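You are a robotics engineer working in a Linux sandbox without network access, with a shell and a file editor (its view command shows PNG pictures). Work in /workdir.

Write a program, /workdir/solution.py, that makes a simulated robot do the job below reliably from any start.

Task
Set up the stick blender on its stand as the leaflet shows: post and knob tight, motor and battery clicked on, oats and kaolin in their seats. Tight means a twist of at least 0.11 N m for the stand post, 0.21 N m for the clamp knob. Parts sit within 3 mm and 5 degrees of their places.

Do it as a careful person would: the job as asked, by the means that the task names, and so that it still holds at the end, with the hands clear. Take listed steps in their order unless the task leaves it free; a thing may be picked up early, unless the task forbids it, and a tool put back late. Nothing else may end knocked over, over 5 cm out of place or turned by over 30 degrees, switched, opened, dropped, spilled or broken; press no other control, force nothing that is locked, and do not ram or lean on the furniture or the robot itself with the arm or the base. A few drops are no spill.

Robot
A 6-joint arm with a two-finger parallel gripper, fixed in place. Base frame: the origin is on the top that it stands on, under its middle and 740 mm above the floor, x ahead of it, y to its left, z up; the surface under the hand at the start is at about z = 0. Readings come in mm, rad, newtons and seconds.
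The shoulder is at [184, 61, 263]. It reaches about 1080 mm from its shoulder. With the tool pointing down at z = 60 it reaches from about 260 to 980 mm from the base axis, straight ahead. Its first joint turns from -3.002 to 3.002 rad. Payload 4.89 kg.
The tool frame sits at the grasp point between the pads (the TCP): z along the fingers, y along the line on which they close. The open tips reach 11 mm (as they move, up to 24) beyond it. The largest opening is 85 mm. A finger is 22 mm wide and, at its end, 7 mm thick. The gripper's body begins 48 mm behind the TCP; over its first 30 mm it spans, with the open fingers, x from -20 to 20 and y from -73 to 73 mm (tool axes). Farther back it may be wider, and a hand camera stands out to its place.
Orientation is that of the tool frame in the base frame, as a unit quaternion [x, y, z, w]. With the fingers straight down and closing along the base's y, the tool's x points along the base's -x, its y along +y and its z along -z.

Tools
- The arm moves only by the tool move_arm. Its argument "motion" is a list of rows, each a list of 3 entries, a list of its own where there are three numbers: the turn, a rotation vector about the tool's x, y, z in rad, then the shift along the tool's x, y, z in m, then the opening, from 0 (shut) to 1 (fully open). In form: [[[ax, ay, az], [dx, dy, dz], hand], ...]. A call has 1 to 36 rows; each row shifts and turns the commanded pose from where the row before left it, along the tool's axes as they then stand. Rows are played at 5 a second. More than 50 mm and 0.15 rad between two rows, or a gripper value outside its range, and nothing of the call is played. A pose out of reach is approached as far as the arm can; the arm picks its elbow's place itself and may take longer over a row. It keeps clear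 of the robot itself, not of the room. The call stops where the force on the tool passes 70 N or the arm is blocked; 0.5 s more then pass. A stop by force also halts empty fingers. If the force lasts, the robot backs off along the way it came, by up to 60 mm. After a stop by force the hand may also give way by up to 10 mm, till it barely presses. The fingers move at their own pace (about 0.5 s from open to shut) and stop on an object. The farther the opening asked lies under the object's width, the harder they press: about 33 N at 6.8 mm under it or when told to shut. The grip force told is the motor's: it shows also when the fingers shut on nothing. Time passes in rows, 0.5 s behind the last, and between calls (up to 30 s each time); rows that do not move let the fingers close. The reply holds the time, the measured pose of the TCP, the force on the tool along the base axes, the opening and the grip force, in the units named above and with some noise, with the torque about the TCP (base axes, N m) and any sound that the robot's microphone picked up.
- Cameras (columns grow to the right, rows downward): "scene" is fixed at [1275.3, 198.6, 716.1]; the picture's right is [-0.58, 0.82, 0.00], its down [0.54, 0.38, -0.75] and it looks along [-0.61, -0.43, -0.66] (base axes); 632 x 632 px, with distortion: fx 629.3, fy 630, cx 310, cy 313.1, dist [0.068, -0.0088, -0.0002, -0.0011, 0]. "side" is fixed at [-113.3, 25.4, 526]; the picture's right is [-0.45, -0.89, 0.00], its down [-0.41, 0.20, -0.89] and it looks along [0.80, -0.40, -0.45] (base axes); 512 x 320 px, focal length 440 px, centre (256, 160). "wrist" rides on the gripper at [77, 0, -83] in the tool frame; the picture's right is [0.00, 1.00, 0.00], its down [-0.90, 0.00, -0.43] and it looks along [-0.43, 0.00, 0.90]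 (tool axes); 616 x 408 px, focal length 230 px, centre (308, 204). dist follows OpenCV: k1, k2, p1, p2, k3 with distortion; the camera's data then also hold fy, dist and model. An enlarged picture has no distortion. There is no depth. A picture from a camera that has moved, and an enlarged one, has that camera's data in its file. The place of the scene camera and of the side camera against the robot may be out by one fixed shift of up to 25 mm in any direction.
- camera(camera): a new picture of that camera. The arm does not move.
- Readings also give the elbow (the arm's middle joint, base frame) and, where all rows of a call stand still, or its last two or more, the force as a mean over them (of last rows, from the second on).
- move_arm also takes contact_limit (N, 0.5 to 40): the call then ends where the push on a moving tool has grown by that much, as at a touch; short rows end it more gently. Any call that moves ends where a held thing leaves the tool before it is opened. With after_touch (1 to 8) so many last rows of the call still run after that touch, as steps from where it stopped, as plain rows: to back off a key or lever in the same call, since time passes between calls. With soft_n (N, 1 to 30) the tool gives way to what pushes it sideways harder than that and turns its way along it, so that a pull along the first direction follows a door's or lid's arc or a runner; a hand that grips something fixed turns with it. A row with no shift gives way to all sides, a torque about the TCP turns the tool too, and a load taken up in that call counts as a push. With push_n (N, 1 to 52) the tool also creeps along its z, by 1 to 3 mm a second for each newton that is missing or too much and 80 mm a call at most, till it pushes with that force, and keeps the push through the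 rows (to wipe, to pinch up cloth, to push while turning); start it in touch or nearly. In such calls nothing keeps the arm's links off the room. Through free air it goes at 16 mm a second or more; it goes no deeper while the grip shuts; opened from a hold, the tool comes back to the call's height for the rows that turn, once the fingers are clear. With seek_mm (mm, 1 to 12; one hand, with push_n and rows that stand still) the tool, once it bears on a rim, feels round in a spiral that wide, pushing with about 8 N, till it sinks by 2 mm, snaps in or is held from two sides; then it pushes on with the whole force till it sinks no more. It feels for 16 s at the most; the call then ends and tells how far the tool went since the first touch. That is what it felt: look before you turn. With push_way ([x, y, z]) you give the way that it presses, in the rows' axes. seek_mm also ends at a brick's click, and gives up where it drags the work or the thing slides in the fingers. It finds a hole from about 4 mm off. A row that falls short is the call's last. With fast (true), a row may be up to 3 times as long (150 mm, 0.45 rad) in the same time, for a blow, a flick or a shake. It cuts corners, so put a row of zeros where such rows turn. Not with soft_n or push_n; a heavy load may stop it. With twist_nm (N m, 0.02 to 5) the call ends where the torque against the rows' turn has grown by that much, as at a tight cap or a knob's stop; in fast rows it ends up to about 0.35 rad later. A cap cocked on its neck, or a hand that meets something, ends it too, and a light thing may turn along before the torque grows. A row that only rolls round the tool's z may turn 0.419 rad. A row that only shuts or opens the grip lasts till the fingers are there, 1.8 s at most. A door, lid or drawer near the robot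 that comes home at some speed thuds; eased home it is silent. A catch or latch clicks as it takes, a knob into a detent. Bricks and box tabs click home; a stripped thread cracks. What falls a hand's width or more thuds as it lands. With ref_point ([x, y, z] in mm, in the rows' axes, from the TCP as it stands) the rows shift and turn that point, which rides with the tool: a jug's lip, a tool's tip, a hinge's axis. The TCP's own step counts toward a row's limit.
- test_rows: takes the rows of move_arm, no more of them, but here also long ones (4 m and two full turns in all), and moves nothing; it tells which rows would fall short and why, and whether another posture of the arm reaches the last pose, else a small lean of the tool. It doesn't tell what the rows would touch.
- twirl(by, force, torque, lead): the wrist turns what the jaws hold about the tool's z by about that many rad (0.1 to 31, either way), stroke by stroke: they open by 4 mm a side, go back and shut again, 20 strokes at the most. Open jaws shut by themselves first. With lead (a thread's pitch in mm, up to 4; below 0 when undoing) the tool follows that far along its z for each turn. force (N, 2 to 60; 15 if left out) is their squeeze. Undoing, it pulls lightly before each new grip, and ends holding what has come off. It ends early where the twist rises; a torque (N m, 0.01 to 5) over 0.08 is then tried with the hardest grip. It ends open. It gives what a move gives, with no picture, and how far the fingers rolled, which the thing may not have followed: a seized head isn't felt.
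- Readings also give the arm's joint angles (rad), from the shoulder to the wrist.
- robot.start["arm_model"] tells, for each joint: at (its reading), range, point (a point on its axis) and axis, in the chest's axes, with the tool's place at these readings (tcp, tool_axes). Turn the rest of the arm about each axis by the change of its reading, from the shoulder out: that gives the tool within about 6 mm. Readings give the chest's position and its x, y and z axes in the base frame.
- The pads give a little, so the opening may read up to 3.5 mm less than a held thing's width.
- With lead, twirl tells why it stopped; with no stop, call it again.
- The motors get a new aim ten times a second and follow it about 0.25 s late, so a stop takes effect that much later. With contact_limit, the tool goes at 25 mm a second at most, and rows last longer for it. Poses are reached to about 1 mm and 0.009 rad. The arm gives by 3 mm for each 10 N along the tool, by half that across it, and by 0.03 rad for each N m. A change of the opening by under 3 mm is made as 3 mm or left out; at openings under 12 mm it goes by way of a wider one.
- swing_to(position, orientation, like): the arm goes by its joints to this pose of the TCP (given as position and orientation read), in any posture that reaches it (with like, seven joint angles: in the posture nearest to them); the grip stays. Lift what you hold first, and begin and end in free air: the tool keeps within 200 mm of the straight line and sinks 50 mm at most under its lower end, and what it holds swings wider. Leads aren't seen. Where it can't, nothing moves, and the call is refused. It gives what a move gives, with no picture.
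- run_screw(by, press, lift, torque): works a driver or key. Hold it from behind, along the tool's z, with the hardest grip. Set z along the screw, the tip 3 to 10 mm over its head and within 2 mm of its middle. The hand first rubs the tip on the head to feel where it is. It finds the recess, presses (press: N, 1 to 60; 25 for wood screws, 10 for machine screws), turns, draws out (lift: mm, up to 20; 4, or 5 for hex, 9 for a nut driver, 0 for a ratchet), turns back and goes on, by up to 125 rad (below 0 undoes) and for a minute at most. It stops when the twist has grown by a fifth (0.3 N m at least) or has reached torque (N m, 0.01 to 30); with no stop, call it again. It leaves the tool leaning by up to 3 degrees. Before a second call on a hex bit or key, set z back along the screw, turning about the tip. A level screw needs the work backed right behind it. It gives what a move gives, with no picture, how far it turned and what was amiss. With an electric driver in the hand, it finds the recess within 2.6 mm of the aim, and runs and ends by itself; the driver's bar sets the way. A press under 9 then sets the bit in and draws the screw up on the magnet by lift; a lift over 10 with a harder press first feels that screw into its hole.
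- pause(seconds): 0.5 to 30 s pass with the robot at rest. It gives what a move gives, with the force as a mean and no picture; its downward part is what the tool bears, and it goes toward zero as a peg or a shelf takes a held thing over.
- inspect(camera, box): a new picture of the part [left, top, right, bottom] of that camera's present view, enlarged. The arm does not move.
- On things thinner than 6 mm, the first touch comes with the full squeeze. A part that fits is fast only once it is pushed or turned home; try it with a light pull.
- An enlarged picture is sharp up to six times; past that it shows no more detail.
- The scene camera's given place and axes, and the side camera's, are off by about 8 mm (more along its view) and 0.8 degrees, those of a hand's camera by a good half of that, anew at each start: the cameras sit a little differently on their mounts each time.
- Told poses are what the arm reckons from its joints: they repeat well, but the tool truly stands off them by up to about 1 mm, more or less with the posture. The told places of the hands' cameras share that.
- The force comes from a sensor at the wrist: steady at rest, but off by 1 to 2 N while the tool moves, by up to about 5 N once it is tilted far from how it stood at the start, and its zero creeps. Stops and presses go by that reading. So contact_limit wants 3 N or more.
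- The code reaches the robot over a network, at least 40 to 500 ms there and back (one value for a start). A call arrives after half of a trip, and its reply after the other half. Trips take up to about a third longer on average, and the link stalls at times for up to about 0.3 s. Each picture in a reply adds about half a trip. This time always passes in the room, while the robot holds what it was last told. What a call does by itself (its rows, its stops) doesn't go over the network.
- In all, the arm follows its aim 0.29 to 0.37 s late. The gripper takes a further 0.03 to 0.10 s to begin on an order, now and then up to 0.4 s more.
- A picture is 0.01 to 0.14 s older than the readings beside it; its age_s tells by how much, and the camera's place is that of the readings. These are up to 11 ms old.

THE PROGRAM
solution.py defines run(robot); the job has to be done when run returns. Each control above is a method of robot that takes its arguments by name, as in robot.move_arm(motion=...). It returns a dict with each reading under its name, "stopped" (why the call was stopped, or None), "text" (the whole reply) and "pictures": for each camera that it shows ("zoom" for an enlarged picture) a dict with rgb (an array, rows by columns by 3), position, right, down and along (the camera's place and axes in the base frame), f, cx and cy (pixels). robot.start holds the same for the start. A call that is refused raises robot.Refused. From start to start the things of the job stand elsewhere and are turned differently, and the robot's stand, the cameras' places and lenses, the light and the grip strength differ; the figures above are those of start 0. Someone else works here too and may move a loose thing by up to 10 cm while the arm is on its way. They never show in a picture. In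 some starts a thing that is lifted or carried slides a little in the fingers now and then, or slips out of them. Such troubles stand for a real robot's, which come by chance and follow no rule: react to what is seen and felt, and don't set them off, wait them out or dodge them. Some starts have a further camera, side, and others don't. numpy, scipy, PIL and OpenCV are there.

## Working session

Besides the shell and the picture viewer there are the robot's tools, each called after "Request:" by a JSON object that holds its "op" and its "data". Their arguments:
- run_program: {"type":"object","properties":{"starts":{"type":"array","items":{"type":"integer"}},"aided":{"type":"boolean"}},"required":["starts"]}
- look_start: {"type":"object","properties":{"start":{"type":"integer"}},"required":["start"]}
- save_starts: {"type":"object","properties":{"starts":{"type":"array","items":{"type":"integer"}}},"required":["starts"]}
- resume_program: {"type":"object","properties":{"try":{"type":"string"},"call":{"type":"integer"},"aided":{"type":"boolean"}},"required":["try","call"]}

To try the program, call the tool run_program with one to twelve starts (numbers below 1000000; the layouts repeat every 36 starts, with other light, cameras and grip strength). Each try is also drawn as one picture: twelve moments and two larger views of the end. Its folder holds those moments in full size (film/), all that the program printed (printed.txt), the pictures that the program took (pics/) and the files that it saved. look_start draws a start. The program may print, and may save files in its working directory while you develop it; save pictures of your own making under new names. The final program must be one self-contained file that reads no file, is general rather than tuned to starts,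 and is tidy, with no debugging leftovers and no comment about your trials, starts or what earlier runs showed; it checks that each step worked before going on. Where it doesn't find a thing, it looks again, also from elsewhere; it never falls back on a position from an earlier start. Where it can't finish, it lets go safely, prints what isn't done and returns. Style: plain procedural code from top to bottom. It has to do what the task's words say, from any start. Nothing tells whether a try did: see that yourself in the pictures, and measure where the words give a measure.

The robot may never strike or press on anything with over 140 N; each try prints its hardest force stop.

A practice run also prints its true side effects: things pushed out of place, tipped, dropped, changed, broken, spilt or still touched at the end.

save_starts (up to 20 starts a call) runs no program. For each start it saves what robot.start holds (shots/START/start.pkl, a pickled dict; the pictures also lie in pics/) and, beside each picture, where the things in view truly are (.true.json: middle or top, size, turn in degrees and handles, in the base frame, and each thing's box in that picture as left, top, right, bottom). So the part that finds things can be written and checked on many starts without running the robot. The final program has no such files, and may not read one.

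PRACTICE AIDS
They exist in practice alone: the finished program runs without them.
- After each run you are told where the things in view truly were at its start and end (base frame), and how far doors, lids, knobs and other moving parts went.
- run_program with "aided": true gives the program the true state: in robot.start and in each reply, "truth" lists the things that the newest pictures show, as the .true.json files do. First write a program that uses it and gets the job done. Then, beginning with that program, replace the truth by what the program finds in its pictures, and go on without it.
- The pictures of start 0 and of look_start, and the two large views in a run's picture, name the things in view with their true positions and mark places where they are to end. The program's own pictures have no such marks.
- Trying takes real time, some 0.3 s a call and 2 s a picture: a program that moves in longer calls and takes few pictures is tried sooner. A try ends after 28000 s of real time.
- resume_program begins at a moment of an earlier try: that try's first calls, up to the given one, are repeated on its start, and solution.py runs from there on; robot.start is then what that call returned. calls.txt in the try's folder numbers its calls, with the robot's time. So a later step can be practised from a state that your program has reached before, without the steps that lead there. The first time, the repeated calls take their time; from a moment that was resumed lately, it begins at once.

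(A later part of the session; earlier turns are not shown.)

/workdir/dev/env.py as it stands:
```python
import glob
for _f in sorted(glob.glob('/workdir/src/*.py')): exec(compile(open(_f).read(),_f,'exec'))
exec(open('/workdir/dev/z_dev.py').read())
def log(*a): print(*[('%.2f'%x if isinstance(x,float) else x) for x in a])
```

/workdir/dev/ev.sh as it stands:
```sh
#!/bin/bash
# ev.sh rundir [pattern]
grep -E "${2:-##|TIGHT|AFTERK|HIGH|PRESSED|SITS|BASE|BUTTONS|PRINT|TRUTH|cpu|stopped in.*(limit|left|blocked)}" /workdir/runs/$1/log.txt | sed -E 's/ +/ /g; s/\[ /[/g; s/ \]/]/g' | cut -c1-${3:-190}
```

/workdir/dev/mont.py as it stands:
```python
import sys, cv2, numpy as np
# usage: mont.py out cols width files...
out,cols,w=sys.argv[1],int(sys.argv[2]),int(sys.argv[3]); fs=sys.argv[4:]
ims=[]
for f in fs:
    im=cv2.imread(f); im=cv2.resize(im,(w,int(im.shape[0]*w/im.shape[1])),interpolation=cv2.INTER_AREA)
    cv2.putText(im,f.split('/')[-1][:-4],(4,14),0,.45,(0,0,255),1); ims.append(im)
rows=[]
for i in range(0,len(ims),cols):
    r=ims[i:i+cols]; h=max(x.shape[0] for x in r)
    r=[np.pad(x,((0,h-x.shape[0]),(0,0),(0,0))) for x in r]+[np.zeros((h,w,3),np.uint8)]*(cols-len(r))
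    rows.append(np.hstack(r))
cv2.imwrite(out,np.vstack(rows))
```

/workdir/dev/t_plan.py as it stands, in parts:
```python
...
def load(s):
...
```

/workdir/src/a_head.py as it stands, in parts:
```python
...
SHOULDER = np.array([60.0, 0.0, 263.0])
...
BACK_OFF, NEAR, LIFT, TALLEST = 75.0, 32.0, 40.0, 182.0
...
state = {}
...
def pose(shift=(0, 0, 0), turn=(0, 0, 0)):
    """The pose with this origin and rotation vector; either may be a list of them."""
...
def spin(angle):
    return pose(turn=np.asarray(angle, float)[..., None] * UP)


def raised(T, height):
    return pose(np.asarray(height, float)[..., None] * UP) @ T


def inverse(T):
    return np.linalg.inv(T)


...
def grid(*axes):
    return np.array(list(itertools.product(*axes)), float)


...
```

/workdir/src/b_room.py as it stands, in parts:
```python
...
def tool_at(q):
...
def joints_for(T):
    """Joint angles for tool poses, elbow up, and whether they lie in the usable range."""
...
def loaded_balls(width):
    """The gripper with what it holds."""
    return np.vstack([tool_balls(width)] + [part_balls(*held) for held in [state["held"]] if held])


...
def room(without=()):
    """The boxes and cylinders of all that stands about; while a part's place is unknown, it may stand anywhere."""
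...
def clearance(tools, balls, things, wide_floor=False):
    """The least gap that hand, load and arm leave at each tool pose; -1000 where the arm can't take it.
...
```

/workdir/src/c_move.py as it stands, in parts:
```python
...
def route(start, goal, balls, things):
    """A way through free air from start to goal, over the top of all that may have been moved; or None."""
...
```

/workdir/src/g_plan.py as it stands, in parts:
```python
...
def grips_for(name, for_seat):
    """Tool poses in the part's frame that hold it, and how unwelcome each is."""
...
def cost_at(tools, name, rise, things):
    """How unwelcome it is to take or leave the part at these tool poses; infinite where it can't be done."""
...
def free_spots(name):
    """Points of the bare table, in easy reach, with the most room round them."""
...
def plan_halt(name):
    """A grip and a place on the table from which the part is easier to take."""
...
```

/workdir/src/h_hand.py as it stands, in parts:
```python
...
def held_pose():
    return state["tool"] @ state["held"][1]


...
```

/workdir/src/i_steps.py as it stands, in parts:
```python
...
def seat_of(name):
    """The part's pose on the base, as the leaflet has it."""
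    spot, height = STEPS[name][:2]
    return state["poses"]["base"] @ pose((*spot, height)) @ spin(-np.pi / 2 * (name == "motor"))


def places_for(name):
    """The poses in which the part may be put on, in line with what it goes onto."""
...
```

Request:
{"op": "run_program", "data": {"starts": [8,9,10,11,12,13,14,16,17,40,43,51], "aided": true}}

```text
start 8: the program ran to its end; ended at 1771 s after 563 calls; force stops 0; side effects: none; picture: runs/021_start8/film.png
truly, at the start (base frame, mm): blender stand base middle [747.0, -268.0, 15.0], turned 180.0 degrees; blending jug middle [992.0, -262.0, 60.0], turned -171.0 degrees; stand blender shaft middle [932.0, -88.0, 90.0], turned 176.0 degrees; splash lid middle [555.0, -363.0, 17.0], turned -177.0 degrees; holder arm middle [486.0, -90.0, 7.0], turned 85.0 degrees; oats dose jar middle [445.0, -471.0, 28.0], turned -125.0 degrees; kaolin dose jar middle [493.0, -254.0, 28.0], turned -74.0 degrees; stand post middle [802.0, -98.0, 13.0], turned 148.0 degrees; clamp knob middle [771.0, -387.0, 11.0], turned -2.0 degrees; blender motor middle [1052.0, -81.0, 23.0], turned -47.0 degrees; battery pack middle [659.0, -111.0, 22.0], turned 167.0 degrees
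truly, at the end (base frame, mm): blender stand base middle [748.0, -268.0, 15.0], turned 180.0 degrees; blending jug middle [811.0, -243.0, 76.0], turned -180.0 degrees; stand blender shaft middle [807.0, -243.0, 110.0], turned 160.0 degrees; splash lid middle [806.0, -244.0, 147.0], turned -159.0 degrees; holder arm middle [806.0, -281.0, 171.0], turned 179.0 degrees; oats dose jar middle [667.0, -231.0, 44.0], turned -94.0 degrees; kaolin dose jar middle [667.0, -314.0, 44.0], turned -89.0 degrees; stand post middle [805.0, -328.0, 104.0], turned -105.0 degrees; clamp knob middle [805.0, -328.0, 189.0], turned 162.0 degrees; blender motor middle [807.0, -243.0, 244.0], turned -179.0 degrees; battery pack middle [807.0, -243.0, 313.0], turned 166.0 degrees
truly, parts that move: light switch rocker turns from -7 (shut) to 7 (open) degrees: 7 at the start, 7 to 7 on the way, 7 at the end
the shaft does not go down to its seat; trying again
The blender is set up.

start 9: the program ran to its end; ended at 2179 s after 671 calls; force stops 0; side effects: none; picture: runs/021_start9/film.png
truly, at the start (base frame, mm): blender stand base middle [638.0, -251.0, 15.0], turned 4.0 degrees; blending jug middle [866.0, -323.0, 60.0], turned 71.0 degrees; stand blender shaft middle [856.0, -168.0, 90.0], turned -178.0 degrees; splash lid middle [430.0, -363.0, 17.0], turned 180.0 degrees; holder arm middle [405.0, -235.0, 7.0], turned 96.0 degrees; oats dose jar middle [325.0, -465.0, 28.0], turned -85.0 degrees; kaolin dose jar middle [345.0, -139.0, 28.0], turned 99.0 degrees; stand post middle [241.0, -313.0, 13.0], turned -74.0 degrees; clamp knob middle [491.0, -87.0, 11.0], turned -130.0 degrees; blender motor middle [731.0, -59.0, 23.0], turned 152.0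 degrees; battery pack middle [598.0, -111.0, 22.0], turned 115.0 degrees; letter n block middle [205.0, -198.0, 12.0], turned -90.0 degrees; letter a block middle [205.0, -133.0, 12.0], turned 180.0 degrees; letter l block middle [150.0, -198.0, 12.0], turned 0.0 degrees; blender stand leaflet middle [655.0, -542.0, 133.0], turned 180.0 degrees
truly, at the end (base frame, mm): blender stand base middle [637.0, -250.0, 15.0], turned 4.0 degrees; blending jug middle [579.0, -280.0, 76.0], turned 4.0 degrees; stand blender shaft middle [584.0, -280.0, 110.0], turned 158.0 degrees; splash lid middle [584.0, -280.0, 147.0], turned -161.0 degrees; holder arm middle [580.0, -242.0, 171.0], turned 5.0 degrees; oats dose jar middle [720.0, -280.0, 44.0], turned -172.0 degrees; kaolin dose jar middle [715.0, -200.0, 44.0], turned -169.0 degrees; stand post middle [576.0, -194.0, 104.0], turned -146.0 degrees; clamp knob middle [576.0, -194.0, 189.0], turned -171.0 degrees; blender motor middle [584.0, -280.0, 244.0], turned 5.0 degrees; battery pack middle [584.0, -280.0, 313.0], turned 134.0 degrees
truly, parts that move: light switch rocker turns from -7 (shut) to 7 (open) degrees: 7 at the start, 7 to 7 on the way, 7 at the end
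there is no way to put the kaolin on; trying again
The blender is set up.

start 10: the program ran to its end; ended at 1551 s after 442 calls; force stops 0; side effects: none; picture: runs/021_start10/film.png
truly, at the start (base frame, mm): blender stand base middle [655.0, -145.0, 15.0], turned 88.0 degrees; blending jug middle [915.0, -370.0, 60.0], turned 75.0 degrees; stand blender shaft middle [884.0, -184.0, 90.0], turned -169.0 degrees; splash lid middle [454.0, -403.0, 17.0], turned -170.0 degrees; holder arm middle [317.0, -181.0, 7.0], turned -91.0 degrees; oats dose jar middle [377.0, -549.0, 28.0], turned -66.0 degrees; kaolin dose jar middle [305.0, -363.0, 28.0], turned -141.0 degrees; stand post middle [453.0, -106.0, 13.0], turned 101.0 degrees; clamp knob middle [529.0, -156.0, 11.0], turned 7.0 degrees; blender motor middle [756.0, -403.0, 23.0], turned -55.0 degrees; battery pack middle [490.0, -282.0, 22.0], turned 3.0 degrees; soap stamp leaflet middle [35.0, -517.0, 133.0], turned 180.0 degrees; letter n block middle [205.0, -248.0, 12.0], turned -90.0 degrees; lock wedge middle [95.0, -293.0, 11.0], turned 180.0 degrees; letter l block middle [150.0, -248.0, 12.0], turned 0.0 degrees; blender stand leaflet middle [655.0, -592.0, 133.0], turned 180.0 degrees
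truly, at the end (base frame, mm): blender stand base middle [655.0, -145.0, 15.0], turned 88.0 degrees; blending jug middle [680.0, -209.0, 76.0], turned 88.0 degrees; stand blender shaft middle [678.0, -203.0, 110.0], turned 177.0 degrees; splash lid middle [679.0, -203.0, 147.0], turned -142.0 degrees; holder arm middle [641.0, -202.0, 171.0], turned 88.0 degrees; oats dose jar middle [377.0, -549.0, 28.0], turned -66.0 degrees; kaolin dose jar middle [305.0, -363.0, 28.0], turned -141.0 degrees; stand post middle [593.0, -200.0, 104.0], turned 140.0 degrees; clamp knob middle [593.0, -200.0, 189.0], turned -39.0 degrees; blender motor middle [479.0, -401.0, 58.0], turned 1.0 degrees; battery pack middle [490.0, -282.0, 22.0], turned 3.0 degrees; blender stand leaflet middle [655.0, -592.0, 133.0], turned 180.0 degrees; letter n block middle [205.0, -248.0, 12.0], turned -90.0 degrees; letter a block middle [205.0, -183.0, 12.0], turned 180.0 degrees; letter l block middle [150.0, -248.0, 12.0], turned 0.0 degrees
truly, parts that move: light switch rocker turns from -7 (shut) to 7 (open) degrees: 7 at the start, 7 to 7 on the way, 7 at the end
the shaft does not go down to its seat; trying again
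there is no free way for the arm; trying again
there is no free way for the arm; trying again
there is no free way for the arm; trying again
there is no free way for the arm; trying again
there is no free way for the arm; trying again
there is no free way for the arm; trying again
Stopped: the motor could not be put on
Not done: motor, battery, oats, kaolin

start 11: the program ran to its end; ended at 1837 s after 538 calls; force stops 0; side effects: none; picture: runs/021_start11/film.png
truly, at the start (base frame, mm): blender stand base middle [714.0, -312.0, 15.0], turned -88.0 degrees; blending jug middle [951.0, -369.0, 60.0], turned -2.0 degrees; stand blender shaft middle [882.0, -216.0, 90.0], turned -175.0 degrees; splash lid middle [430.0, -413.0, 17.0], turned 180.0 degrees; holder arm middle [340.0, -240.0, 7.0], turned 31.0 degrees; oats dose jar middle [567.0, -224.0, 28.0], turned -3.0 degrees; kaolin dose jar middle [628.0, -132.0, 28.0], turned 27.0 degrees; stand post middle [523.0, -289.0, 13.0], turned 146.0 degrees; clamp knob middle [552.0, -112.0, 11.0], turned 104.0 degrees; blender motor middle [745.0, -117.0, 23.0], turned -23.0 degrees; battery pack middle [403.0, -101.0, 22.0], turned 153.0 degrees
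truly, at the end (base frame, mm): blender stand base middle [714.0, -312.0, 15.0], turned -87.0 degrees; blending jug middle [686.0, -250.0, 76.0], turned -88.0 degrees; stand blender shaft middle [686.0, -256.0, 110.0], turned -172.0 degrees; splash lid middle [686.0, -256.0, 147.0], turned -150.0 degrees; holder arm middle [723.0, -254.0, 171.0], turned -87.0 degrees; oats dose jar middle [681.0, -393.0, 44.0], turned 15.0 degrees; kaolin dose jar middle [763.0, -390.0, 44.0], turned 116.0 degrees; stand post middle [771.0, -252.0, 104.0], turned 78.0 degrees; clamp knob middle [771.0, -252.0, 189.0], turned 107.0 degrees; blender motor middle [686.0, -256.0, 244.0], turned -87.0 degrees; battery pack middle [686.0, -256.0, 313.0], turned 171.0 degrees
truly, parts that move: light switch rocker turns from -7 (shut) to 7 (open) degrees: 7 at the start, 7 to 7 on the way, 7 at the end; door lever turns from 0 (shut) to 40 (open) degrees: -0 at the start, -0 to -0 on the way, -0 at the end
the arm was stopped on its way; trying again
the kaolin does not go down to its seat; trying again
The blender is set up.

start 12: the simulator could not run this start; take another

start 13: the program ran to its end; ended at 1700 s after 537 calls; force stops 0; side effects: none; picture: runs/021_start13/film.png
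truly, at the start (base frame, mm): blender stand base middle [678.0, -290.0, 15.0], turned 76.0 degrees; blending jug middle [955.0, -293.0, 60.0], turned 93.0 degrees; stand blender shaft middle [838.0, -163.0, 90.0], turned 171.0 degrees; splash lid middle [476.0, -302.0, 17.0], turned 1.0 degrees; holder arm middle [595.0, -59.0, 7.0], turned -76.0 degrees; oats dose jar middle [357.0, -424.0, 28.0], turned 55.0 degrees; kaolin dose jar middle [457.0, -89.0, 28.0], turned -141.0 degrees; stand post middle [314.0, -225.0, 13.0], turned -130.0 degrees; clamp knob middle [366.0, -355.0, 11.0], turned -179.0 degrees; blender motor middle [856.0, -34.0, 23.0], turned -150.0 degrees; battery pack middle [477.0, -195.0, 22.0], turned 39.0 degrees; letter n block middle [205.0, -198.0, 12.0], turned -90.0 degrees; blender stand leaflet middle [666.0, -543.0, 133.0], turned 178.0 degrees; letter l block middle [150.0, -198.0, 12.0], turned 0.0 degrees; soap stamp leaflet middle [35.0, -467.0, 133.0], turned 180.0 degrees; letter a block middle [205.0, -133.0, 12.0], turned 180.0 degrees
truly, at the end (base frame, mm): blender stand base middle [678.0, -290.0, 15.0], turned 76.0 degrees; blending jug middle [687.0, -357.0, 76.0], turned 76.0 degrees; stand blender shaft middle [688.0, -352.0, 110.0], turned 143.0 degrees; splash lid middle [689.0, -351.0, 147.0], turned 5.0 degrees; holder arm middle [652.0, -343.0, 171.0], turned 75.0 degrees; oats dose jar middle [733.0, -220.0, 44.0], turned 56.0 degrees; kaolin dose jar middle [654.0, -200.0, 44.0], turned -140.0 degrees; stand post middle [605.0, -330.0, 104.0], turned 144.0 degrees; clamp knob middle [605.0, -330.0, 189.0], turned -175.0 degrees; blender motor middle [688.0, -352.0, 244.0], turned 73.0 degrees; battery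 pack middle [688.0, -352.0, 313.0], turned 37.0 degrees
the post slipped in the fingers; trying again
The blender is set up.

start 14: the simulator could not run this start; take another

start 16: the program ran to its end; ended at 1258 s after 373 calls; force stops 0; side effects: none; picture: runs/021_start16/film.png
truly, at the start (base frame, mm): blender stand base middle [755.0, -313.0, 15.0], turned 176.0 degrees; blending jug middle [1047.0, -381.0, 60.0], turned 86.0 degrees; stand blender shaft middle [989.0, -184.0, 90.0], turned -176.0 degrees; splash lid middle [432.0, -403.0, 17.0], turned -11.0 degrees; holder arm middle [533.0, -290.0, 7.0], turned 92.0 degrees; oats dose jar middle [538.0, 5.0, 28.0], turned 53.0 degrees; kaolin dose jar middle [418.0, -237.0, 28.0], turned 155.0 degrees; stand post middle [803.0, -87.0, 13.0], turned 86.0 degrees; clamp knob middle [574.0, -99.0, 11.0], turned -28.0 degrees; blender motor middle [895.0, -71.0, 23.0], turned -111.0 degrees; battery pack middle [730.0, -92.0, 22.0], turned -28.0 degrees; letter a block middle [305.0, -133.0, 12.0], turned 180.0 degrees; letter n block middle [305.0, -198.0, 12.0], turned -90.0 degrees; letter t block middle [250.0, -133.0, 12.0], turned 180.0 degrees; letter l block middle [250.0, -198.0, 12.0], turned 0.0 degrees
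truly, at the end (base frame, mm): blender stand base middle [755.0, -314.0, 15.0], turned 176.0 degrees; blending jug middle [821.0, -294.0, 76.0], turned 176.0 degrees; stand blender shaft middle [815.0, -292.0, 110.0], turned 165.0 degrees; splash lid middle [815.0, -293.0, 147.0], turned 18.0 degrees; holder arm middle [812.0, -329.0, 171.0], turned 175.0 degrees; oats dose jar middle [538.0, 5.0, 28.0], turned 53.0 degrees; kaolin dose jar middle [418.0, -237.0, 28.0], turned 155.0 degrees; stand post middle [808.0, -377.0, 104.0], turned -176.0 degrees; clamp knob middle [574.0, -99.0, 11.0], turned -28.0 degrees; blender motor middle [895.0, -71.0, 23.0], turned -111.0 degrees; battery pack middle [730.0, -92.0, 22.0], turned -28.0 degrees
the arm was stopped on its way; trying again
the holder does not go down to its seat; trying again
Stopped: the holder is not to be found
Not done: holder, knob, motor, battery, oats, kaolin

start 17: the program ran to its end; ended at 1668 s after 526 calls; force stops 0; side effects: none; picture: runs/021_start17/film.png
truly, at the start (base frame, mm): blender stand base middle [647.0, -338.0, 15.0], turned 89.0 degrees; blending jug middle [850.0, -363.0, 60.0], turned -91.0 degrees; stand blender shaft middle [818.0, -211.0, 90.0], turned -168.0 degrees; splash lid middle [372.0, -399.0, 17.0], turned 176.0 degrees; holder arm middle [600.0, -124.0, 7.0], turned -112.0 degrees; oats dose jar middle [225.0, -99.0, 28.0], turned 93.0 degrees; kaolin dose jar middle [224.0, -238.0, 28.0], turned 133.0 degrees; stand post middle [365.0, -273.0, 13.0], turned -160.0 degrees; clamp knob middle [499.0, -286.0, 11.0], turned 144.0 degrees; blender motor middle [778.0, -116.0, 23.0], turned -3.0 degrees; battery pack middle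 [387.0, -139.0, 22.0], turned -157.0 degrees
truly, at the end (base frame, mm): blender stand base middle [647.0, -338.0, 15.0], turned 89.0 degrees; blending jug middle [671.0, -402.0, 76.0], turned 89.0 degrees; stand blender shaft middle [671.0, -397.0, 110.0], turned 174.0 degrees; splash lid middle [672.0, -397.0, 147.0], turned -171.0 degrees; holder arm middle [634.0, -396.0, 171.0], turned 88.0 degrees; oats dose jar middle [685.0, -258.0, 44.0], turned 152.0 degrees; kaolin dose jar middle [603.0, -256.0, 44.0], turned 175.0 degrees; stand post middle [585.0, -394.0, 104.0], turned 150.0 degrees; clamp knob middle [585.0, -394.0, 189.0], turned 157.0 degrees; blender motor middle [671.0, -397.0, 244.0], turned 87.0 degrees; battery pack middle [671.0, -397.0, 313.0], turned -158.0 degrees
The blender is set up.

start 40: the program ran to its end; ended at 1280 s after 388 calls; force stops 0; side effects: bl motor is still touched; picture: runs/021_start40/film.png
truly, at the start (base frame, mm): blender stand base middle [633.0, -282.0, 15.0], turned -93.0 degrees; blending jug middle [859.0, -326.0, 60.0], turned -164.0 degrees; stand blender shaft middle [807.0, -128.0, 90.0], turned -157.0 degrees; splash lid middle [417.0, -412.0, 17.0], turned -178.0 degrees; holder arm middle [454.0, -304.0, 7.0], turned 94.0 degrees; oats dose jar middle [280.0, -288.0, 28.0], turned 37.0 degrees; kaolin dose jar middle [452.0, -225.0, 28.0], turned 162.0 degrees; stand post middle [304.0, -464.0, 13.0], turned 145.0 degrees; clamp knob middle [523.0, -106.0, 11.0], turned -22.0 degrees; blender motor middle [947.0, -76.0, 23.0], turned -151.0 degrees; battery pack middle [385.0, 3.0, 22.0], turned -75.0 degrees; letter n block middle [205.0, -248.0, 12.0],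 turned -90.0 degrees; letter a block middle [205.0, -183.0, 12.0], turned 180.0 degrees; letter l block middle [150.0, -248.0, 12.0], turned 0.0 degrees; letter t block middle [150.0, -183.0, 12.0], turned 180.0 degrees; lock wedge middle [95.0, -293.0, 11.0], turned 180.0 degrees
truly, at the end (base frame, mm): blender stand base middle [633.0, -282.0, 15.0], turned -93.0 degrees; blending jug middle [611.0, -220.0, 76.0], turned -92.0 degrees; stand blender shaft middle [611.0, -224.0, 110.0], turned -177.0 degrees; splash lid middle [612.0, -225.0, 147.0], turned -155.0 degrees; holder arm middle [648.0, -225.0, 171.0], turned -93.0 degrees; oats dose jar middle [280.0, -288.0, 28.0], turned 37.0 degrees; kaolin dose jar middle [452.0, -225.0, 28.0], turned 162.0 degrees; stand post middle [696.0, -228.0, 104.0], turned -110.0 degrees; clamp knob middle [696.0, -228.0, 189.0], turned -20.0 degrees; blender motor middle [947.0, -75.0, 62.0], turned -63.0 degrees; battery pack middle [385.0, 3.0, 22.0], turned -75.0 degrees
truly, parts that move: light switch rocker turns from -7 (shut) to 7 (open) degrees: 7 at the start, 7 to 7 on the way, 7 at the end
the fingers missed the knob; trying again
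there is no free way for the arm; trying again
there is no free way for the arm; trying again
there is no free way for the arm; trying again
there is no free way for the arm; trying again
there is no free way for the arm; trying again
there is no free way for the arm; trying again
Stopped: the motor could not be put on
there is no free way for the arm
Not done: motor, battery, oats, kaolin

start 43: the program ran to its end; ended at 170 s after 62 calls; force stops 0; side effects: none; picture: runs/021_start43/film.png
truly, at the start (base frame, mm): blender stand base middle [811.0, -332.0, 15.0], turned -177.0 degrees; blending jug middle [1064.0, -353.0, 60.0], turned -33.0 degrees; stand blender shaft middle [954.0, -144.0, 90.0], turned 179.0 degrees; splash lid middle [580.0, -413.0, 17.0], turned 180.0 degrees; holder arm middle [608.0, -267.0, 7.0], turned 179.0 degrees; oats dose jar middle [458.0, -491.0, 28.0], turned -107.0 degrees; kaolin dose jar middle [485.0, -224.0, 28.0], turned 17.0 degrees; stand post middle [701.0, -129.0, 13.0], turned 26.0 degrees; clamp knob middle [649.0, -637.0, 11.0], turned 79.0 degrees; blender motor middle [767.0, -156.0, 23.0], turned 34.0 degrees; battery pack middle [497.0, -141.0, 22.0], turned -57.0 degrees; letter a block middle [355.0, -183.0, 12.0], turned 180.0 degrees; letter n block middle [355.0, -248.0, 12.0], turned -90.0 degrees; letter t block middle [300.0, -183.0, 12.0], turned 180.0 degrees; letter l block middle [300.0, -248.0, 12.0], turned 0.0 degrees; lock wedge middle [245.0, -293.0, 11.0], turned 180.0 degrees
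truly, at the end (base frame, mm): blender stand base middle [811.0, -332.0, 15.0], turned -177.0 degrees; blending jug middle [1064.0, -353.0, 60.0], turned -33.0 degrees; stand blender shaft middle [954.0, -144.0, 90.0], turned 179.0 degrees; splash lid middle [580.0, -413.0, 17.0], turned 180.0 degrees; holder arm middle [608.0, -267.0, 7.0], turned 179.0 degrees; oats dose jar middle [458.0, -491.0, 28.0], turned -107.0 degrees; kaolin dose jar middle [485.0, -224.0, 28.0], turned 17.0 degrees; stand post middle [701.0, -129.0, 13.0], turned 26.0 degrees; clamp knob middle [649.0, -637.0, 11.0], turned 79.0 degrees; blender motor middle [767.0, -156.0, 23.0], turned 34.0 degrees; battery pack middle [497.0, -141.0, 22.0], turned -57.0 degrees
truly, parts that move: light switch rocker turns from -7 (shut) to 7 (open) degrees: 7 at the start, 7 to 7 on the way, 7 at the end
there is no way to take the post; trying again
there is no way to take the post; trying again
there is no way to take the post; trying again
there is no way to take the post; trying again
there is no way to take the post; trying again
there is no way to take the post; trying again
Stopped: the post could not be put on
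Not done: post, jug, shaft, lid, holder, knob, motor, battery, oats, kaolin

start 51: the program ran to its end; ended at 1229 s after 378 calls; force stops 0; side effects: bl motor is still touched; picture: runs/021_start51/film.png
truly, at the start (base frame, mm): blender stand base middle [237.0, -635.0, 15.0], turned -134.0 degrees; blending jug middle [354.0, -850.0, 60.0], turned 137.0 degrees; stand blender shaft middle [490.0, -601.0, 90.0], turned 172.0 degrees; splash lid middle [38.0, -543.0, 17.0], turned 139.0 degrees; holder arm middle [144.0, -488.0, 7.0], turned -139.0 degrees; oats dose jar middle [-119.0, -641.0, 28.0], turned 46.0 degrees; kaolin dose jar middle [211.0, -326.0, 28.0], turned -106.0 degrees; stand post middle [249.0, -438.0, 13.0], turned -143.0 degrees; clamp knob middle [406.0, -472.0, 11.0], turned 53.0 degrees; blender motor middle [398.0, -679.0, 23.0], turned -164.0 degrees; battery pack middle [103.0, -308.0, 22.0], turned 79.0 degrees
truly, at the end (base frame, mm): blender stand base middle [237.0, -635.0, 15.0], turned -134.0 degrees; blending jug middle [263.0, -572.0, 76.0], turned -134.0 degrees; stand blender shaft middle [259.0, -575.0, 110.0], turned 143.0 degrees; splash lid middle [260.0, -576.0, 147.0], turned 101.0 degrees; holder arm middle [286.0, -602.0, 171.0], turned -135.0 degrees; oats dose jar middle [-119.0, -641.0, 28.0], turned 46.0 degrees; kaolin dose jar middle [211.0, -326.0, 28.0], turned -106.0 degrees; stand post middle [320.0, -636.0, 104.0], turned 61.0 degrees; clamp knob middle [320.0, -636.0, 189.0], turned 25.0 degrees; blender motor middle [398.0, -680.0, 63.0], turned 152.0 degrees; battery pack middle [103.0, -308.0, 22.0], turned 79.0 degrees; blender stand leaflet middle [82.0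, -855.0, 133.0], turned 135.0 degrees
truly, parts that move: light switch rocker turns from -7 (shut) to 7 (open) degrees: 7 at the start, 7 to 7 on the way, 7 at the end
the base is not to be found; trying again
there is no free way for the arm; trying again
there is no free way for the arm; trying again
there is no free way for the arm; trying again
there is no free way for the arm; trying again
there is no free way for the arm; trying again
there is no free way for the arm; trying again
Stopped: the motor could not be put on
there is no free way for the arm
Not quite in place: shaft
Not done: motor, battery, oats, kaolin
```

```bash
cd /workdir
for s in 10 40 51; do echo == $s; grep -nE "plan motor|PRINT|BUTTONS|## " runs/021_start$s/log.txt | sed -E 's/ +/ /g' | awk '/do_step motor/{f=1} f' | head -8 | cut -c1-200; done; for s in 8 10 16 11; do echo == $s; dev/ev.sh 021_start$s "HIGH|PRESSED|PRINT|TRUTH|TIGHT|AFTERK|stopped in.*(left|blocked)" 150 | head -48; done
```

```text
== 10
440:1265.4 ## do_step motor
441:1265.4 plan motor None 0.00
442:1265.4 plan motor pick [ 751.14 -394.99 28.8 ] [-0.15 0.21 -0.97] place [ 485.8 -400. 49.55] [-0.97 0. -0.26] 0.35
482:1347.7 BUTTONS 180.00 [ 479. -401. 58. 1. 0.]
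483:1347.7 plan motor pick [ 480. -400. 82.] [-0. 0. -1.] place [ 678.62 -202.12 268. ] [ 0. -0. -1.] 0.19
485:1377.1 PRINT there is no free way for the arm; trying again
486:1377.1 ## recover motor
495:1380.2 BUTTONS 180.00 [ 479. -401. 58. 1. 0.]
== 40
436:1198.0 ## do_step motor
437:1198.0 plan motor None 0.00
438:1198.0 plan motor pick [953.65 -72.86 28.8 ] [ 0.23 0.13 -0.97] place [ 365.8 -420. 49.55] [-0.97 0. -0.26] 0.25
455:1237.5 PRINT there is no free way for the arm; trying again
456:1237.5 ## recover motor
460:1243.7 ## put_aside
461:1243.7 PRINT there is no free way for the arm; trying again
462:1243.7 ## recover motor
== 51
427:1144.3 ## do_step motor
428:1144.3 plan motor None 0.00
429:1144.3 plan motor pick [ 401.32 -680.92 35.55] [ 0.42 0.35 -0.84] place [ 489.19 -530.81 55.5 ] [-0.61 -0.61 -0.5 ] 0.51
448:1190.9 PRINT there is no free way for the arm; trying again
449:1190.9 ## recover motor
453:1199.0 ## put_aside
454:1199.0 PRINT there is no free way for the arm; trying again
455:1199.0 ## recover motor
== 8
 169.8 TRUTH post [802. -98. 13. 148. 92.] -> [802. -99. 53. 139. 92.]
 201.3 HIGH post -0.50
 241.8 TRUTH post [780. -39. 88. -89. 0.] -> [779. -39. 128. -90. 0.]
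 275.7 HIGH post 3.75
 291.5 TRUTH post [805. -328. 108. -105. 0.] -> [805. -328. 104. 59. 0.]
 435.7 TIGHT post True truth [805. -328. 104. -105. 0.] [486. -90. 7. 85. 0.]
 492.5 TRUTH jug [992. -262. 60. -171. 0.] -> [990. -262. 98. -172. 2.]
 530.7 HIGH jug 0.38
 586.5 TRUTH shaft [932. -88. 90. 176. 0.] -> [932. -87. 130. 176. 0.]
 624.7 HIGH shaft 4.22
 628.0 PRESSED (8,) {} [805.31 -243.06 23.92] False
 631.3 PRESSED (8,) {'soft_n': 2} [805.82 -243.12 23.81] False
 649.0 PRESSED (8,) {'seek_mm': 3} [807. -246.07 23.82] False
 656.2 PRINT the shaft does not go down to its seat; trying again
 694.0 HIGH shaft 0.54
 753.0 TRUTH lid [555. -363. 17. -177. 0.] -> [554. -363. 56. -175. 0.]
 793.5 HIGH lid 0.50
 850.4 TRUTH holder [486. -90. 7. 85. 0.] -> [486. -91. 47. 85. 0.]
 892.2 HIGH holder -0.17
 943.9 TRUTH knob [771. -387. 11. -2. 0.] -> [771. -387. 50. -2. 0.]
 975.0 HIGH knob 7.58
 991.0 TRUTH knob [805. -328. 196. 177. 0.] -> [805. -328. 193. 67. 0.]
1063.7 TRUTH knob [805. -328. 193. 67. 0.] -> [805. -328. 190. -7. 0.]
1235.2 TIGHT knob True truth [805. -328. 104. -105. 0.] [806. -281. 171. 179. 0.]
1248.2 AFTERKNOB [('holder', array([-1.41, 0.26])), ('shaft', array([-0.99, -0.63]))]
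1286.8 TRUTH motor [1052. -81. 23. -47. 90.] -> [1051. -82. 62. -92. 90.]
1316.2 HIGH motor 0.39
1316.2 TRUTH motor [811. -40. 23. -95. 90.] -> [811. -43. 23. -90. 90.]
1356.5 TRUTH motor [811. -43. 23. -90. 90.] -> [811. -43. 63. -90. 90.]
1388.9 HIGH motor 0.47
1441.3 TRUTH motor [800. -40. 58. -172. 0.] -> [799. -41. 98. -172. 0.]
1474.4 HIGH motor 1.91
1478.2 PRESSED (12, 10) {} [806.65 -243.13 187.61] False
1482.0 PRESSED (22, 10) {} [806.93 -243.59 186.41] True
1484.6 PRESSED (22, 4) {} [806.91 -244.05 186.42] False
1487.5 PRESSED (2, 6) {} [806.33 -242.79 186.71] False
1538.7 TRUTH battery [659. -111. 22. 167. 0.] -> [659. -111. 62. 167. 0.]
1569.3 HIGH battery 6.46
1573.0 PRESSED (12, 10) {} [806.91 -243. 294.76] False
1576.7 PRESSED (22, 10) {} [807.37 -243.32 291.26] True
1579.3 PRESSED (22, 4) {} [807.37 -243.32 291.26] False
1582.2 PRESSED (2, 6) {} [807.21 -243.01 291.46] False
1635.2 TRUTH oats [445. -471. 28. -125. 0.] -> [445. -471. 67. -125. 0.]
1667.6 HIGH oats 0.11
1718.3 TRUTH kaolin [493. -254. 28. -74. 0.] -> [492. -254. 67. -74. 0.]
1748.1 HIGH kaolin 0.59
1770.6 PRINT The blender is set up.
== 10
 197.9 TRUTH post [453. -106. 13. 101. 92.] -> [453. -106. 53. 86. 92.]
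 231.7 HIGH post -0.62
 271.5 TRUTH post [599. -361. 88. 127. 0.] -> [599. -360. 127. 127. 0.]
 303.9 HIGH post 3.72
 320.1 TRUTH post [593. -200. 108. 140. 0.] -> [593. -200. 104. -57. 0.]
 465.0 TIGHT post True truth [593. -200. 104. 140. 0.] [317. -181. 7. -91. 0.]
 523.1 TRUTH jug [915. -370. 60. 75. 0.] -> [915. -368. 98. 76. 2.]
 557.0 HIGH jug 0.16
 615.4 TRUTH shaft [884. -184. 90. -169. 0.] -> [884. -183. 130. -169. 0.]
 654.0 HIGH shaft 4.86
 657.3 PRESSED (8,) {} [679.58 -203.53 24.57] False
 660.7 PRESSED (8,) {'soft_n': 2} [680.18 -204.1 24.47] False
 678.5 PRESSED (8,) {'seek_mm': 3} [680.82 -202.75 24.26] False
 685.6 PRINT the shaft does not go down to its seat; trying again
 724.1 HIGH shaft 0.26
 788.3 TRUTH lid [454. -403. 17. -170. 0.] -> [454. -403. 57. -170. 0.]
 831.0 HIGH lid 0.24
 889.4 TRUTH holder [317. -181. 7. -91. 0.] -> [317. -181. 47. -91. 0.]
 926.3 HIGH holder 0.12
 984.5 TRUTH knob [529. -156. 11. 7. 0.] -> [529. -155. 51. 7. 1.]
1017.5 HIGH knob 7.47
1033.8 TRUTH knob [593. -200. 196. -25. 0.] -> [593. -200. 193. 138. 0.]
1114.5 TRUTH knob [593. -200. 193. 138. 0.] -> [593. -200. 190. -59. 0.]
1252.2 TIGHT knob True truth [593. -200. 104. 140. 0.] [641. -202. 171. 88. 0.]
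1265.4 AFTERKNOB [('holder', array([0.52, -0.44])), ('shaft', array([1.28, -0.34]))]
1307.8 TRUTH motor [756. -403. 23. -55. 90.] -> [756. -403. 62. -134. 90.]
1340.9 HIGH motor 0.74
1377.1 PRINT there is no free way for the arm; trying again
1407.5 PRINT there is no free way for the arm; trying again
1441.5 PRINT there is no free way for the arm; trying again
1475.2 PRINT there is no free way for the arm; trying again
1513.9 PRINT there is no free way for the arm; trying again
1548.0 PRINT there is no free way for the arm; trying again
1550.8 PRINT Stopped: the motor could not be put on
1550.8 PRINT Not done: motor, battery, oats, kaolin
== 16
 217.2 TRUTH post [803. -87. 13. 86. 92.] -> [803. -87. 54. 85. 92.]
 230.9 travel<hover [669.3 39.7 294.5] F [-1.1, 0.0, 1.3] T [0.01, 0.04, 0.07] w 10.00 stopped in row 26: the held thing left the tool; the commanded 
 230.9 PRINT the arm was stopped on its way; trying again
 364.0 TRUTH post [684. 32. 88. -158. 0.] -> [683. 32. 128. -158. 0.]
 395.6 HIGH post 4.39
 412.8 TRUTH post [808. -377. 108. -176. 0.] -> [808. -377. 104. -13. 0.]
 567.9 TIGHT post True truth [808. -377. 104. -176. 0.] [533. -290. 7. 92. 0.]
 631.0 TRUTH jug [1047. -381. 60. 86. 0.] -> [1047. -379. 99. 87. 1.]
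 669.2 HIGH jug 0.88
 715.7 TRUTH jug [697. 57. 60. 60. 0.] -> [697. 56. 98. 61. 2.]
 762.9 HIGH jug 1.18
 831.1 TRUTH shaft [989. -184. 90. -176. 0.] -> [989. -184. 130. -176. 0.]
 870.9 HIGH shaft 1.62
 934.0 TRUTH lid [432. -403. 17. -11. 0.] -> [433. -403. 57. -11. 0.]
 978.6 HIGH lid 1.60
1039.5 TRUTH holder [533. -290. 7. 92. 0.] -> [533. -291. 47. 92. 0.]
1075.7 move<lower [811. -341.1 204.8] F [-0.6, -0.1, 0.4] T [-0.01, -0.11, 0.01] w 5.20 stopped in row 17: the held thing left the tool; the commanded
1075.7 HIGH holder 11.57
1079.3 PRESSED (8,) {} [814.79 -294.84 173.14] False
1082.9 PRESSED (8,) {'soft_n': 2} [814.79 -294.84 173.14] False
1100.8 PRESSED (8,) {'seek_mm': 3} [812.49 -296.64 172.63] False
1104.2 PRINT the holder does not go down to its seat; trying again
1252.2 PRINT Stopped: the holder is not to be found
1257.9 PRINT Not done: holder, knob, motor, battery, oats, kaolin
== 11
 185.5 TRUTH post [523. -289. 13. 146. 92.] -> [523. -289. 52. 147. 92.]
 265.2 HIGH post -0.22
 308.7 TRUTH post [559. -380. 88. 60. 0.] -> [559. -380. 128. 60. 0.]
 342.8 HIGH post 3.49
 352.9 TRUTH post [771. -252. 108. 78. 0.] -> [771. -252. 104. -120. 0.]
 474.4 TIGHT post True truth [771. -252. 104. 78. 0.] [340. -240. 7. 31. 0.]
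 527.2 TRUTH jug [951. -369. 60. -2. 0.] -> [951. -371. 100. -3. 0.]
 559.4 HIGH jug 1.04
 616.2 TRUTH shaft [882. -216. 90. -175. 0.] -> [882. -215. 130. -175. 1.]
 655.6 HIGH shaft 0.95
 713.9 TRUTH lid [430. -413. 17. 180. 0.] -> [430. -413. 57. 180. 0.]
 759.3 HIGH lid 0.42
 795.6 TRUTH holder [340. -240. 7. 31. 0.] -> [362. -296. 7. 32. 0.]
 867.5 TRUTH holder [362. -296. 7. 32. 0.] -> [362. -296. 47. 32. 0.]
 908.4 HIGH holder 9.30
 911.9 PRESSED (8,) {} [685.7 -255.77 167.66] False
 915.3 PRESSED (8,) {'soft_n': 2} [685.64 -255.97 166.95] False
 923.0 PRESSED (8,) {'seek_mm': 3} [685.03 -255.71 164.7] False
 989.3 TRUTH knob [552. -112. 11. 104. 0.] -> [552. -112. 50. 104. 0.]
1019.7 HIGH knob 7.17
1036.7 TRUTH knob [771. -252. 196. 121. 0.] -> [771. -252. 193. -74. 0.]
1116.6 TRUTH knob [771. -252. 193. -74. 0.] -> [771. -252. 190. 91. 0.]
1265.2 TIGHT knob True truth [771. -252. 104. 78. 0.] [723. -254. 171. -88. 0.]
1279.1 AFTERKNOB [('holder', array([-0.34, -0.35])), ('shaft', array([-0.53, -0.14]))]
1323.1 TRUTH motor [745. -117. 23. -23. 90.] -> [744. -116. 63. 64. 90.]
1335.8 travel<hover [510.3 -379.7 184.9] F [-2.1, 0.5, -5.2] T [-0.04, -0.74, -0.1] w 34.30 stopped in row 24: the held thing left the tool; the comma
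1335.8 PRINT the arm was stopped on its way; trying again
1418.8 TRUTH motor [519. -383. 58. 172. 0.] -> [519. -382. 98. 172. 0.]
1454.0 HIGH motor 1.99
1457.8 PRESSED (12, 10) {} [686.07 -257.06 187.69] False
1461.7 PRESSED (22, 10) {} [686.63 -256.98 186.29] True
1465.6 PRESSED (22, 4) {} [686.9 -257.1 186.29] False
1468.5 PRESSED (2, 6) {} [685.99 -256.81 186.59] False
1523.8 TRUTH battery [403. -101. 22. 153. 0.] -> [402. -101. 62. 153. 0.]
1555.0 HIGH battery 6.68
1558.8 PRESSED (12, 10) {} [686.57 -256.91 294.87] False
1562.6 PRESSED (22, 10) {} [686.9 -256.78 291.37] True
1565.2 PRESSED (22, 4) {} [686.9 -256.88 291.47] False
1568.3 PRESSED (2, 6) {} [686.54 -256.56 291.67] False
1626.5 TRUTH oats [567. -224. 28. -3. 0.] -> [567. -224. 68. -3. 0.]
1660.8 HIGH oats 0.38
1723.9 TRUTH kaolin [628. -132. 28. 27. 0.] -> [627. -132. 67. 26. 0.]
1754.1 HIGH kaolin 8.44
1757.5 PRESSED (8,) {} [762.49 -389.44 23.55] False
1761.0 PRESSED (8,) {'soft_n': 2} [761.45 -388.05 21.81] False
1778.9 PRESSED (8,) {'seek_mm': 3} [761.29 -386.57 19.66] False
1781.3 PRINT the kaolin does not go down to its seat; trying again
1811.1 HIGH kaolin 0.50
```

```bash
cd /workdir; cat > dev/t_a.py <<'E'
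exec(open('/workdir/dev/rv.py').read())
def ld(run):
    st=pickle.load(open(f'/workdir/runs/{run}/state.pkl','rb')); state.clear(); state.update(st); state['reply']={'time_s':0,'grip_width':45}
for run in('021_start40','021_start51'):
    ld(run); name=state['held'][0]; print(run,name,state['tool'][:3,3],state['tool'][:3,2],joints_for(state['tool'])[0])
    balls=loaded_balls(45); things=room(without=('unknown',))
    print(' start gap',clearance(state['tool'][None],balls,things),'held',held_pose()[:3,3],held_pose()[:3,2], 'clutter',[(c[0].round(),round(c[2])) for c in state['clutter']])
    name,held=state['held']; spots=free_spots(name)
    spot, angle = grid(range(len(spots)), np.radians(np.arange(0, 360, 30))).reshape(-1, 2).T
    places = pose(spots[spot.astype(int)]) @ spin(angle); cost = cost_at(places @ inverse(held), name, LIFT, room()) + 0.7 * spot
    for k in np.argsort(cost)[:6]:
        goal=raised(places[k],LIFT)@inverse(held); print('  goal',cost[k].round(1),goal[:3,3],joints_for(goal)[0],clearance(goal[None],balls,things),route(state['tool'],goal,balls,things) is not None)
ld('021_start43'); state['held']=None
B=state['poses']['base']; print('stud',np.linalg.norm(seat_of('post')[:2,3]-SHOULDER[:2]))
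grips,c=grips_for('post',True); P=places_for('post')
tools=(P[:,None]@grips[::3]).reshape(-1,4,4); cc=cost_at(tools,'post',35,room(without=('post',))); print(np.isfinite(cc).sum(),len(cc))
print('pick',np.isfinite(cost_at(state['poses']['post']@grips,'post',LIFT,room(without=('post',)))).sum(),state['poses']['post'][:3,3],plan_halt('post') is not None)
print([(c[0].round(),round(c[2])) for c in state['clutter']])
E
python3 dev/t_a.py; grep -E "plan|BUTT|PRINT" runs/021_start43/log.txt | head -5 | cut -c1-200;  sed -n 478,486p runs/021_start10/log.txt | sed -E 's/ +/ /g' | cut -c1-200
```

```text
021_start40 motor [953.3 -72.4  68.7] [ 0.22  0.12 -0.97] [-0.28  1.11  0.9   2.2   1.39 -0.77]
 start gap [35.17] held [996.71 -48.19  62.4 ] [-0.87 -0.49  0.  ] clutter []
  goal 10.1 [ 366.3 -420.    89.7] [-0.86  0.95  1.37  1.13  2.39 -0.29] [21.98] False
  goal 10.6 [ 820.  -106.3   89.7] [-0.58  1.3   0.61  0.8   0.63  0.37] [40.] True
  goal 14.9 [703.15   5.45  89.7 ] [ 0.1   1.17  0.9   0.92  2.48 -0.34] [5.79] False
  goal inf [ 413.7 -380.    89.7] [-1.61  0.81  2.41  3.08  0.26  1.42] [-1000.] False
  goal inf [ 423.15 -385.45   89.7 ] [-1.06  1.13  0.98  0.79  1.59 -0.  ] [-73.86] True
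  goal inf [ 425.45 -383.15   89.7 ] [-0.9   1.12  1.    0.82  1.93 -0.1 ] [-8.92] True
021_start51 motor [ 401.5 -682.2   76.2] [ 0.42  0.35 -0.84] [-1.44  0.98  1.09  1.73  1.09 -1.73]
 start gap [11.4] held [ 453.91 -663.76   63.72] [-0.96 -0.28 -0.  ] clutter []
  goal 0.4 [ 489.16 -530.84   95.45] [-0.78  0.91  1.56  2.46  2.62 -1.56] [35.1] False
  goal 1.8 [ 483.35 -527.49   95.45] [-0.83  0.94  1.82  3.51  2.39 -2.48] [40.] False
  goal 1.9 [ 489.16 -450.84   95.45] [-0.69  0.82  1.7   2.36  2.61 -1.38] [26.] False
  goal 2.1 [ 483.35 -447.49   95.45] [-0.73  0.89  1.97  3.51  2.46 -2.36] [40.] False
  goal 2.6 [ 529.16 -590.84   95.45] [-0.8   1.02  1.3   2.35  2.62 -1.6 ] [33.88] False
  goal 2.9 [  83.35 -472.51   95.45] [-1.65  0.82  1.44  1.24  1.87 -0.18] [40.] False
stud 899.5243081785005
2496 5184
pick 0 [ 621.15 -167.56   16.2 ] False
[]
 133.4   plan post None 0.03
 133.4   plan post None 0.19
 133.4   plan post None 0.19
 133.4 PRINT there is no way to take the post; trying again
 152.4   plan post None 0.03
1347.7 fit on_table motor share 0.70 at [ 480.21 -400.3 0. ] moved [0.01 0.03 0. ] turn [0. 0. 0.]
1347.7 fit on_table motor share 0.71 at [ 480.21 -400.31 0. ] moved [ 0. -0.02 0. ] turn [0. 0. 0.]
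1347.7 fit on_table motor share 0.71 at [ 480.23 -400.3 0. ] moved [0.01 0.02 0. ] turn [0. 0. 0.]
1347.7 fit on_table motor share 0.71 at [ 480.21 -400.31 0. ] moved [-0.01 -0.01 0. ] turn [0. 0. 0.]
1347.7 BUTTONS 180.00 [ 479. -401. 58. 1. 0.]
1347.7 plan motor pick [ 480. -400. 82.] [-0. 0. -1.] place [ 678.62 -202.12 268. ] [ 0. -0. -1.] 0.19
1377.1 set_opening<approach [ 556.9 -399.8 70. ] F [-4.3, -6.19, -3.94] T [0.28, 0.37, -0.97] w 71.90 
1377.1 PRINT there is no free way for the arm; trying again
1377.1 ## recover motor
```

```bash
cd /workdir; cat > dev/t_b.py <<'E'
exec(open('/workdir/dev/rv.py').read())
def ld(run):
    st=pickle.load(open(f'/workdir/runs/{run}/state.pkl','rb')); state.clear(); state.update(st); state['reply']={'time_s':0,'grip_width':45}
def expl(T,balls,things):
    for back in (0,90):
        for h in (0,50,100,150,200,280):
            U=raised(T@pose((0,0,-back)),h); print('   ',back,h,joints_for(U)[0],clearance(U[None],balls,things).round())
for run in('021_start51',):
    ld(run); balls=loaded_balls(45); things=room(without=('unknown',)); name,held=state['held']
    goal=tool_at(np.array([-0.78,0.91,1.56,2.46,2.62,-1.56])); expl(goal,balls,things)
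ld('021_start10'); T=pose((556.9,-399.8,70))@spin(np.pi)@pose(turn=(0,np.arccos(-.26),0))@spin(0); state['held']=None
for r in(0,np.pi): 
    U=T@spin(r)
    if clearance(U[None],loaded_balls(72),room())[0]>0: expl(U,loaded_balls(72),room())
E
python3 dev/t_b.py; python3 dev/mont.py pics/m.png 2 700 runs/021_start43/f*post_confirm.jpg runs/021_start43/f*motor_confirm.jpg
```

```text
    0 0 [-0.78  0.91  1.56  2.46  2.62 -1.56] [35.]
    0 50 [-0.78  0.82  1.57  2.38  2.62 -1.56] [35.]
    0 100 [-0.78  0.74  1.56  2.29  2.62 -1.56] [35.]
    0 150 [-0.78  0.67  1.53  2.19  2.62 -1.56] [35.]
    0 200 [-0.78  0.6   1.5   2.09  2.62 -1.56] [35.]
    0 280 [-0.78  0.52  1.4   1.91  2.62 -1.56] [35.]
    90 0 [-0.67  0.83  1.49  2.12  2.61 -1.34] [23.]
    90 50 [-0.67  0.76  1.47  2.03  2.61 -1.34] [23.]
    90 100 [-0.67  0.69  1.45  1.93  2.61 -1.34] [23.]
    90 150 [-0.67  0.63  1.4   1.83  2.61 -1.34] [23.]
    90 200 [-0.67  0.58  1.34  1.72  2.61 -1.34] [23.]
    90 280 [-0.67  0.53  1.21  1.54  2.61 -1.34] [23.]
    0 0 [-0.66  1.37  0.51  0.64  2.21 -0.2 ] [23.]
    0 50 [-0.66  1.3   0.52  0.58  2.21 -0.2 ] [19.]
    0 100 [-0.66  1.25  0.49  0.5   2.21 -0.2 ] [13.]
    0 150 [-0.66  1.22  0.43  0.41  2.21 -0.2 ] [5.]
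    0 200 [-0.66  1.21  0.32  0.29  2.21 -0.2 ] [-6.]
    0 280 [-0.66  1.27  0.    0.03  2.21 -0.2 ] [-1000.]
    90 0 [-0.6   1.58  0.    0.33  2.15 -0.18] [-1000.]
    90 50 [-0.6   1.53  0.    0.27  2.15 -0.18] [-1000.]
    90 100 [-0.6   1.47  0.    0.21  2.15 -0.18] [-1000.]
    90 150 [-0.6   1.41  0.    0.16  2.15 -0.18] [-1000.]
    90 200 [-0.6   1.36  0.    0.1   2.15 -0.18] [-1000.]
    90 280 [-0.6   1.27  0.    0.02  2.15 -0.18] [-1000.]
```

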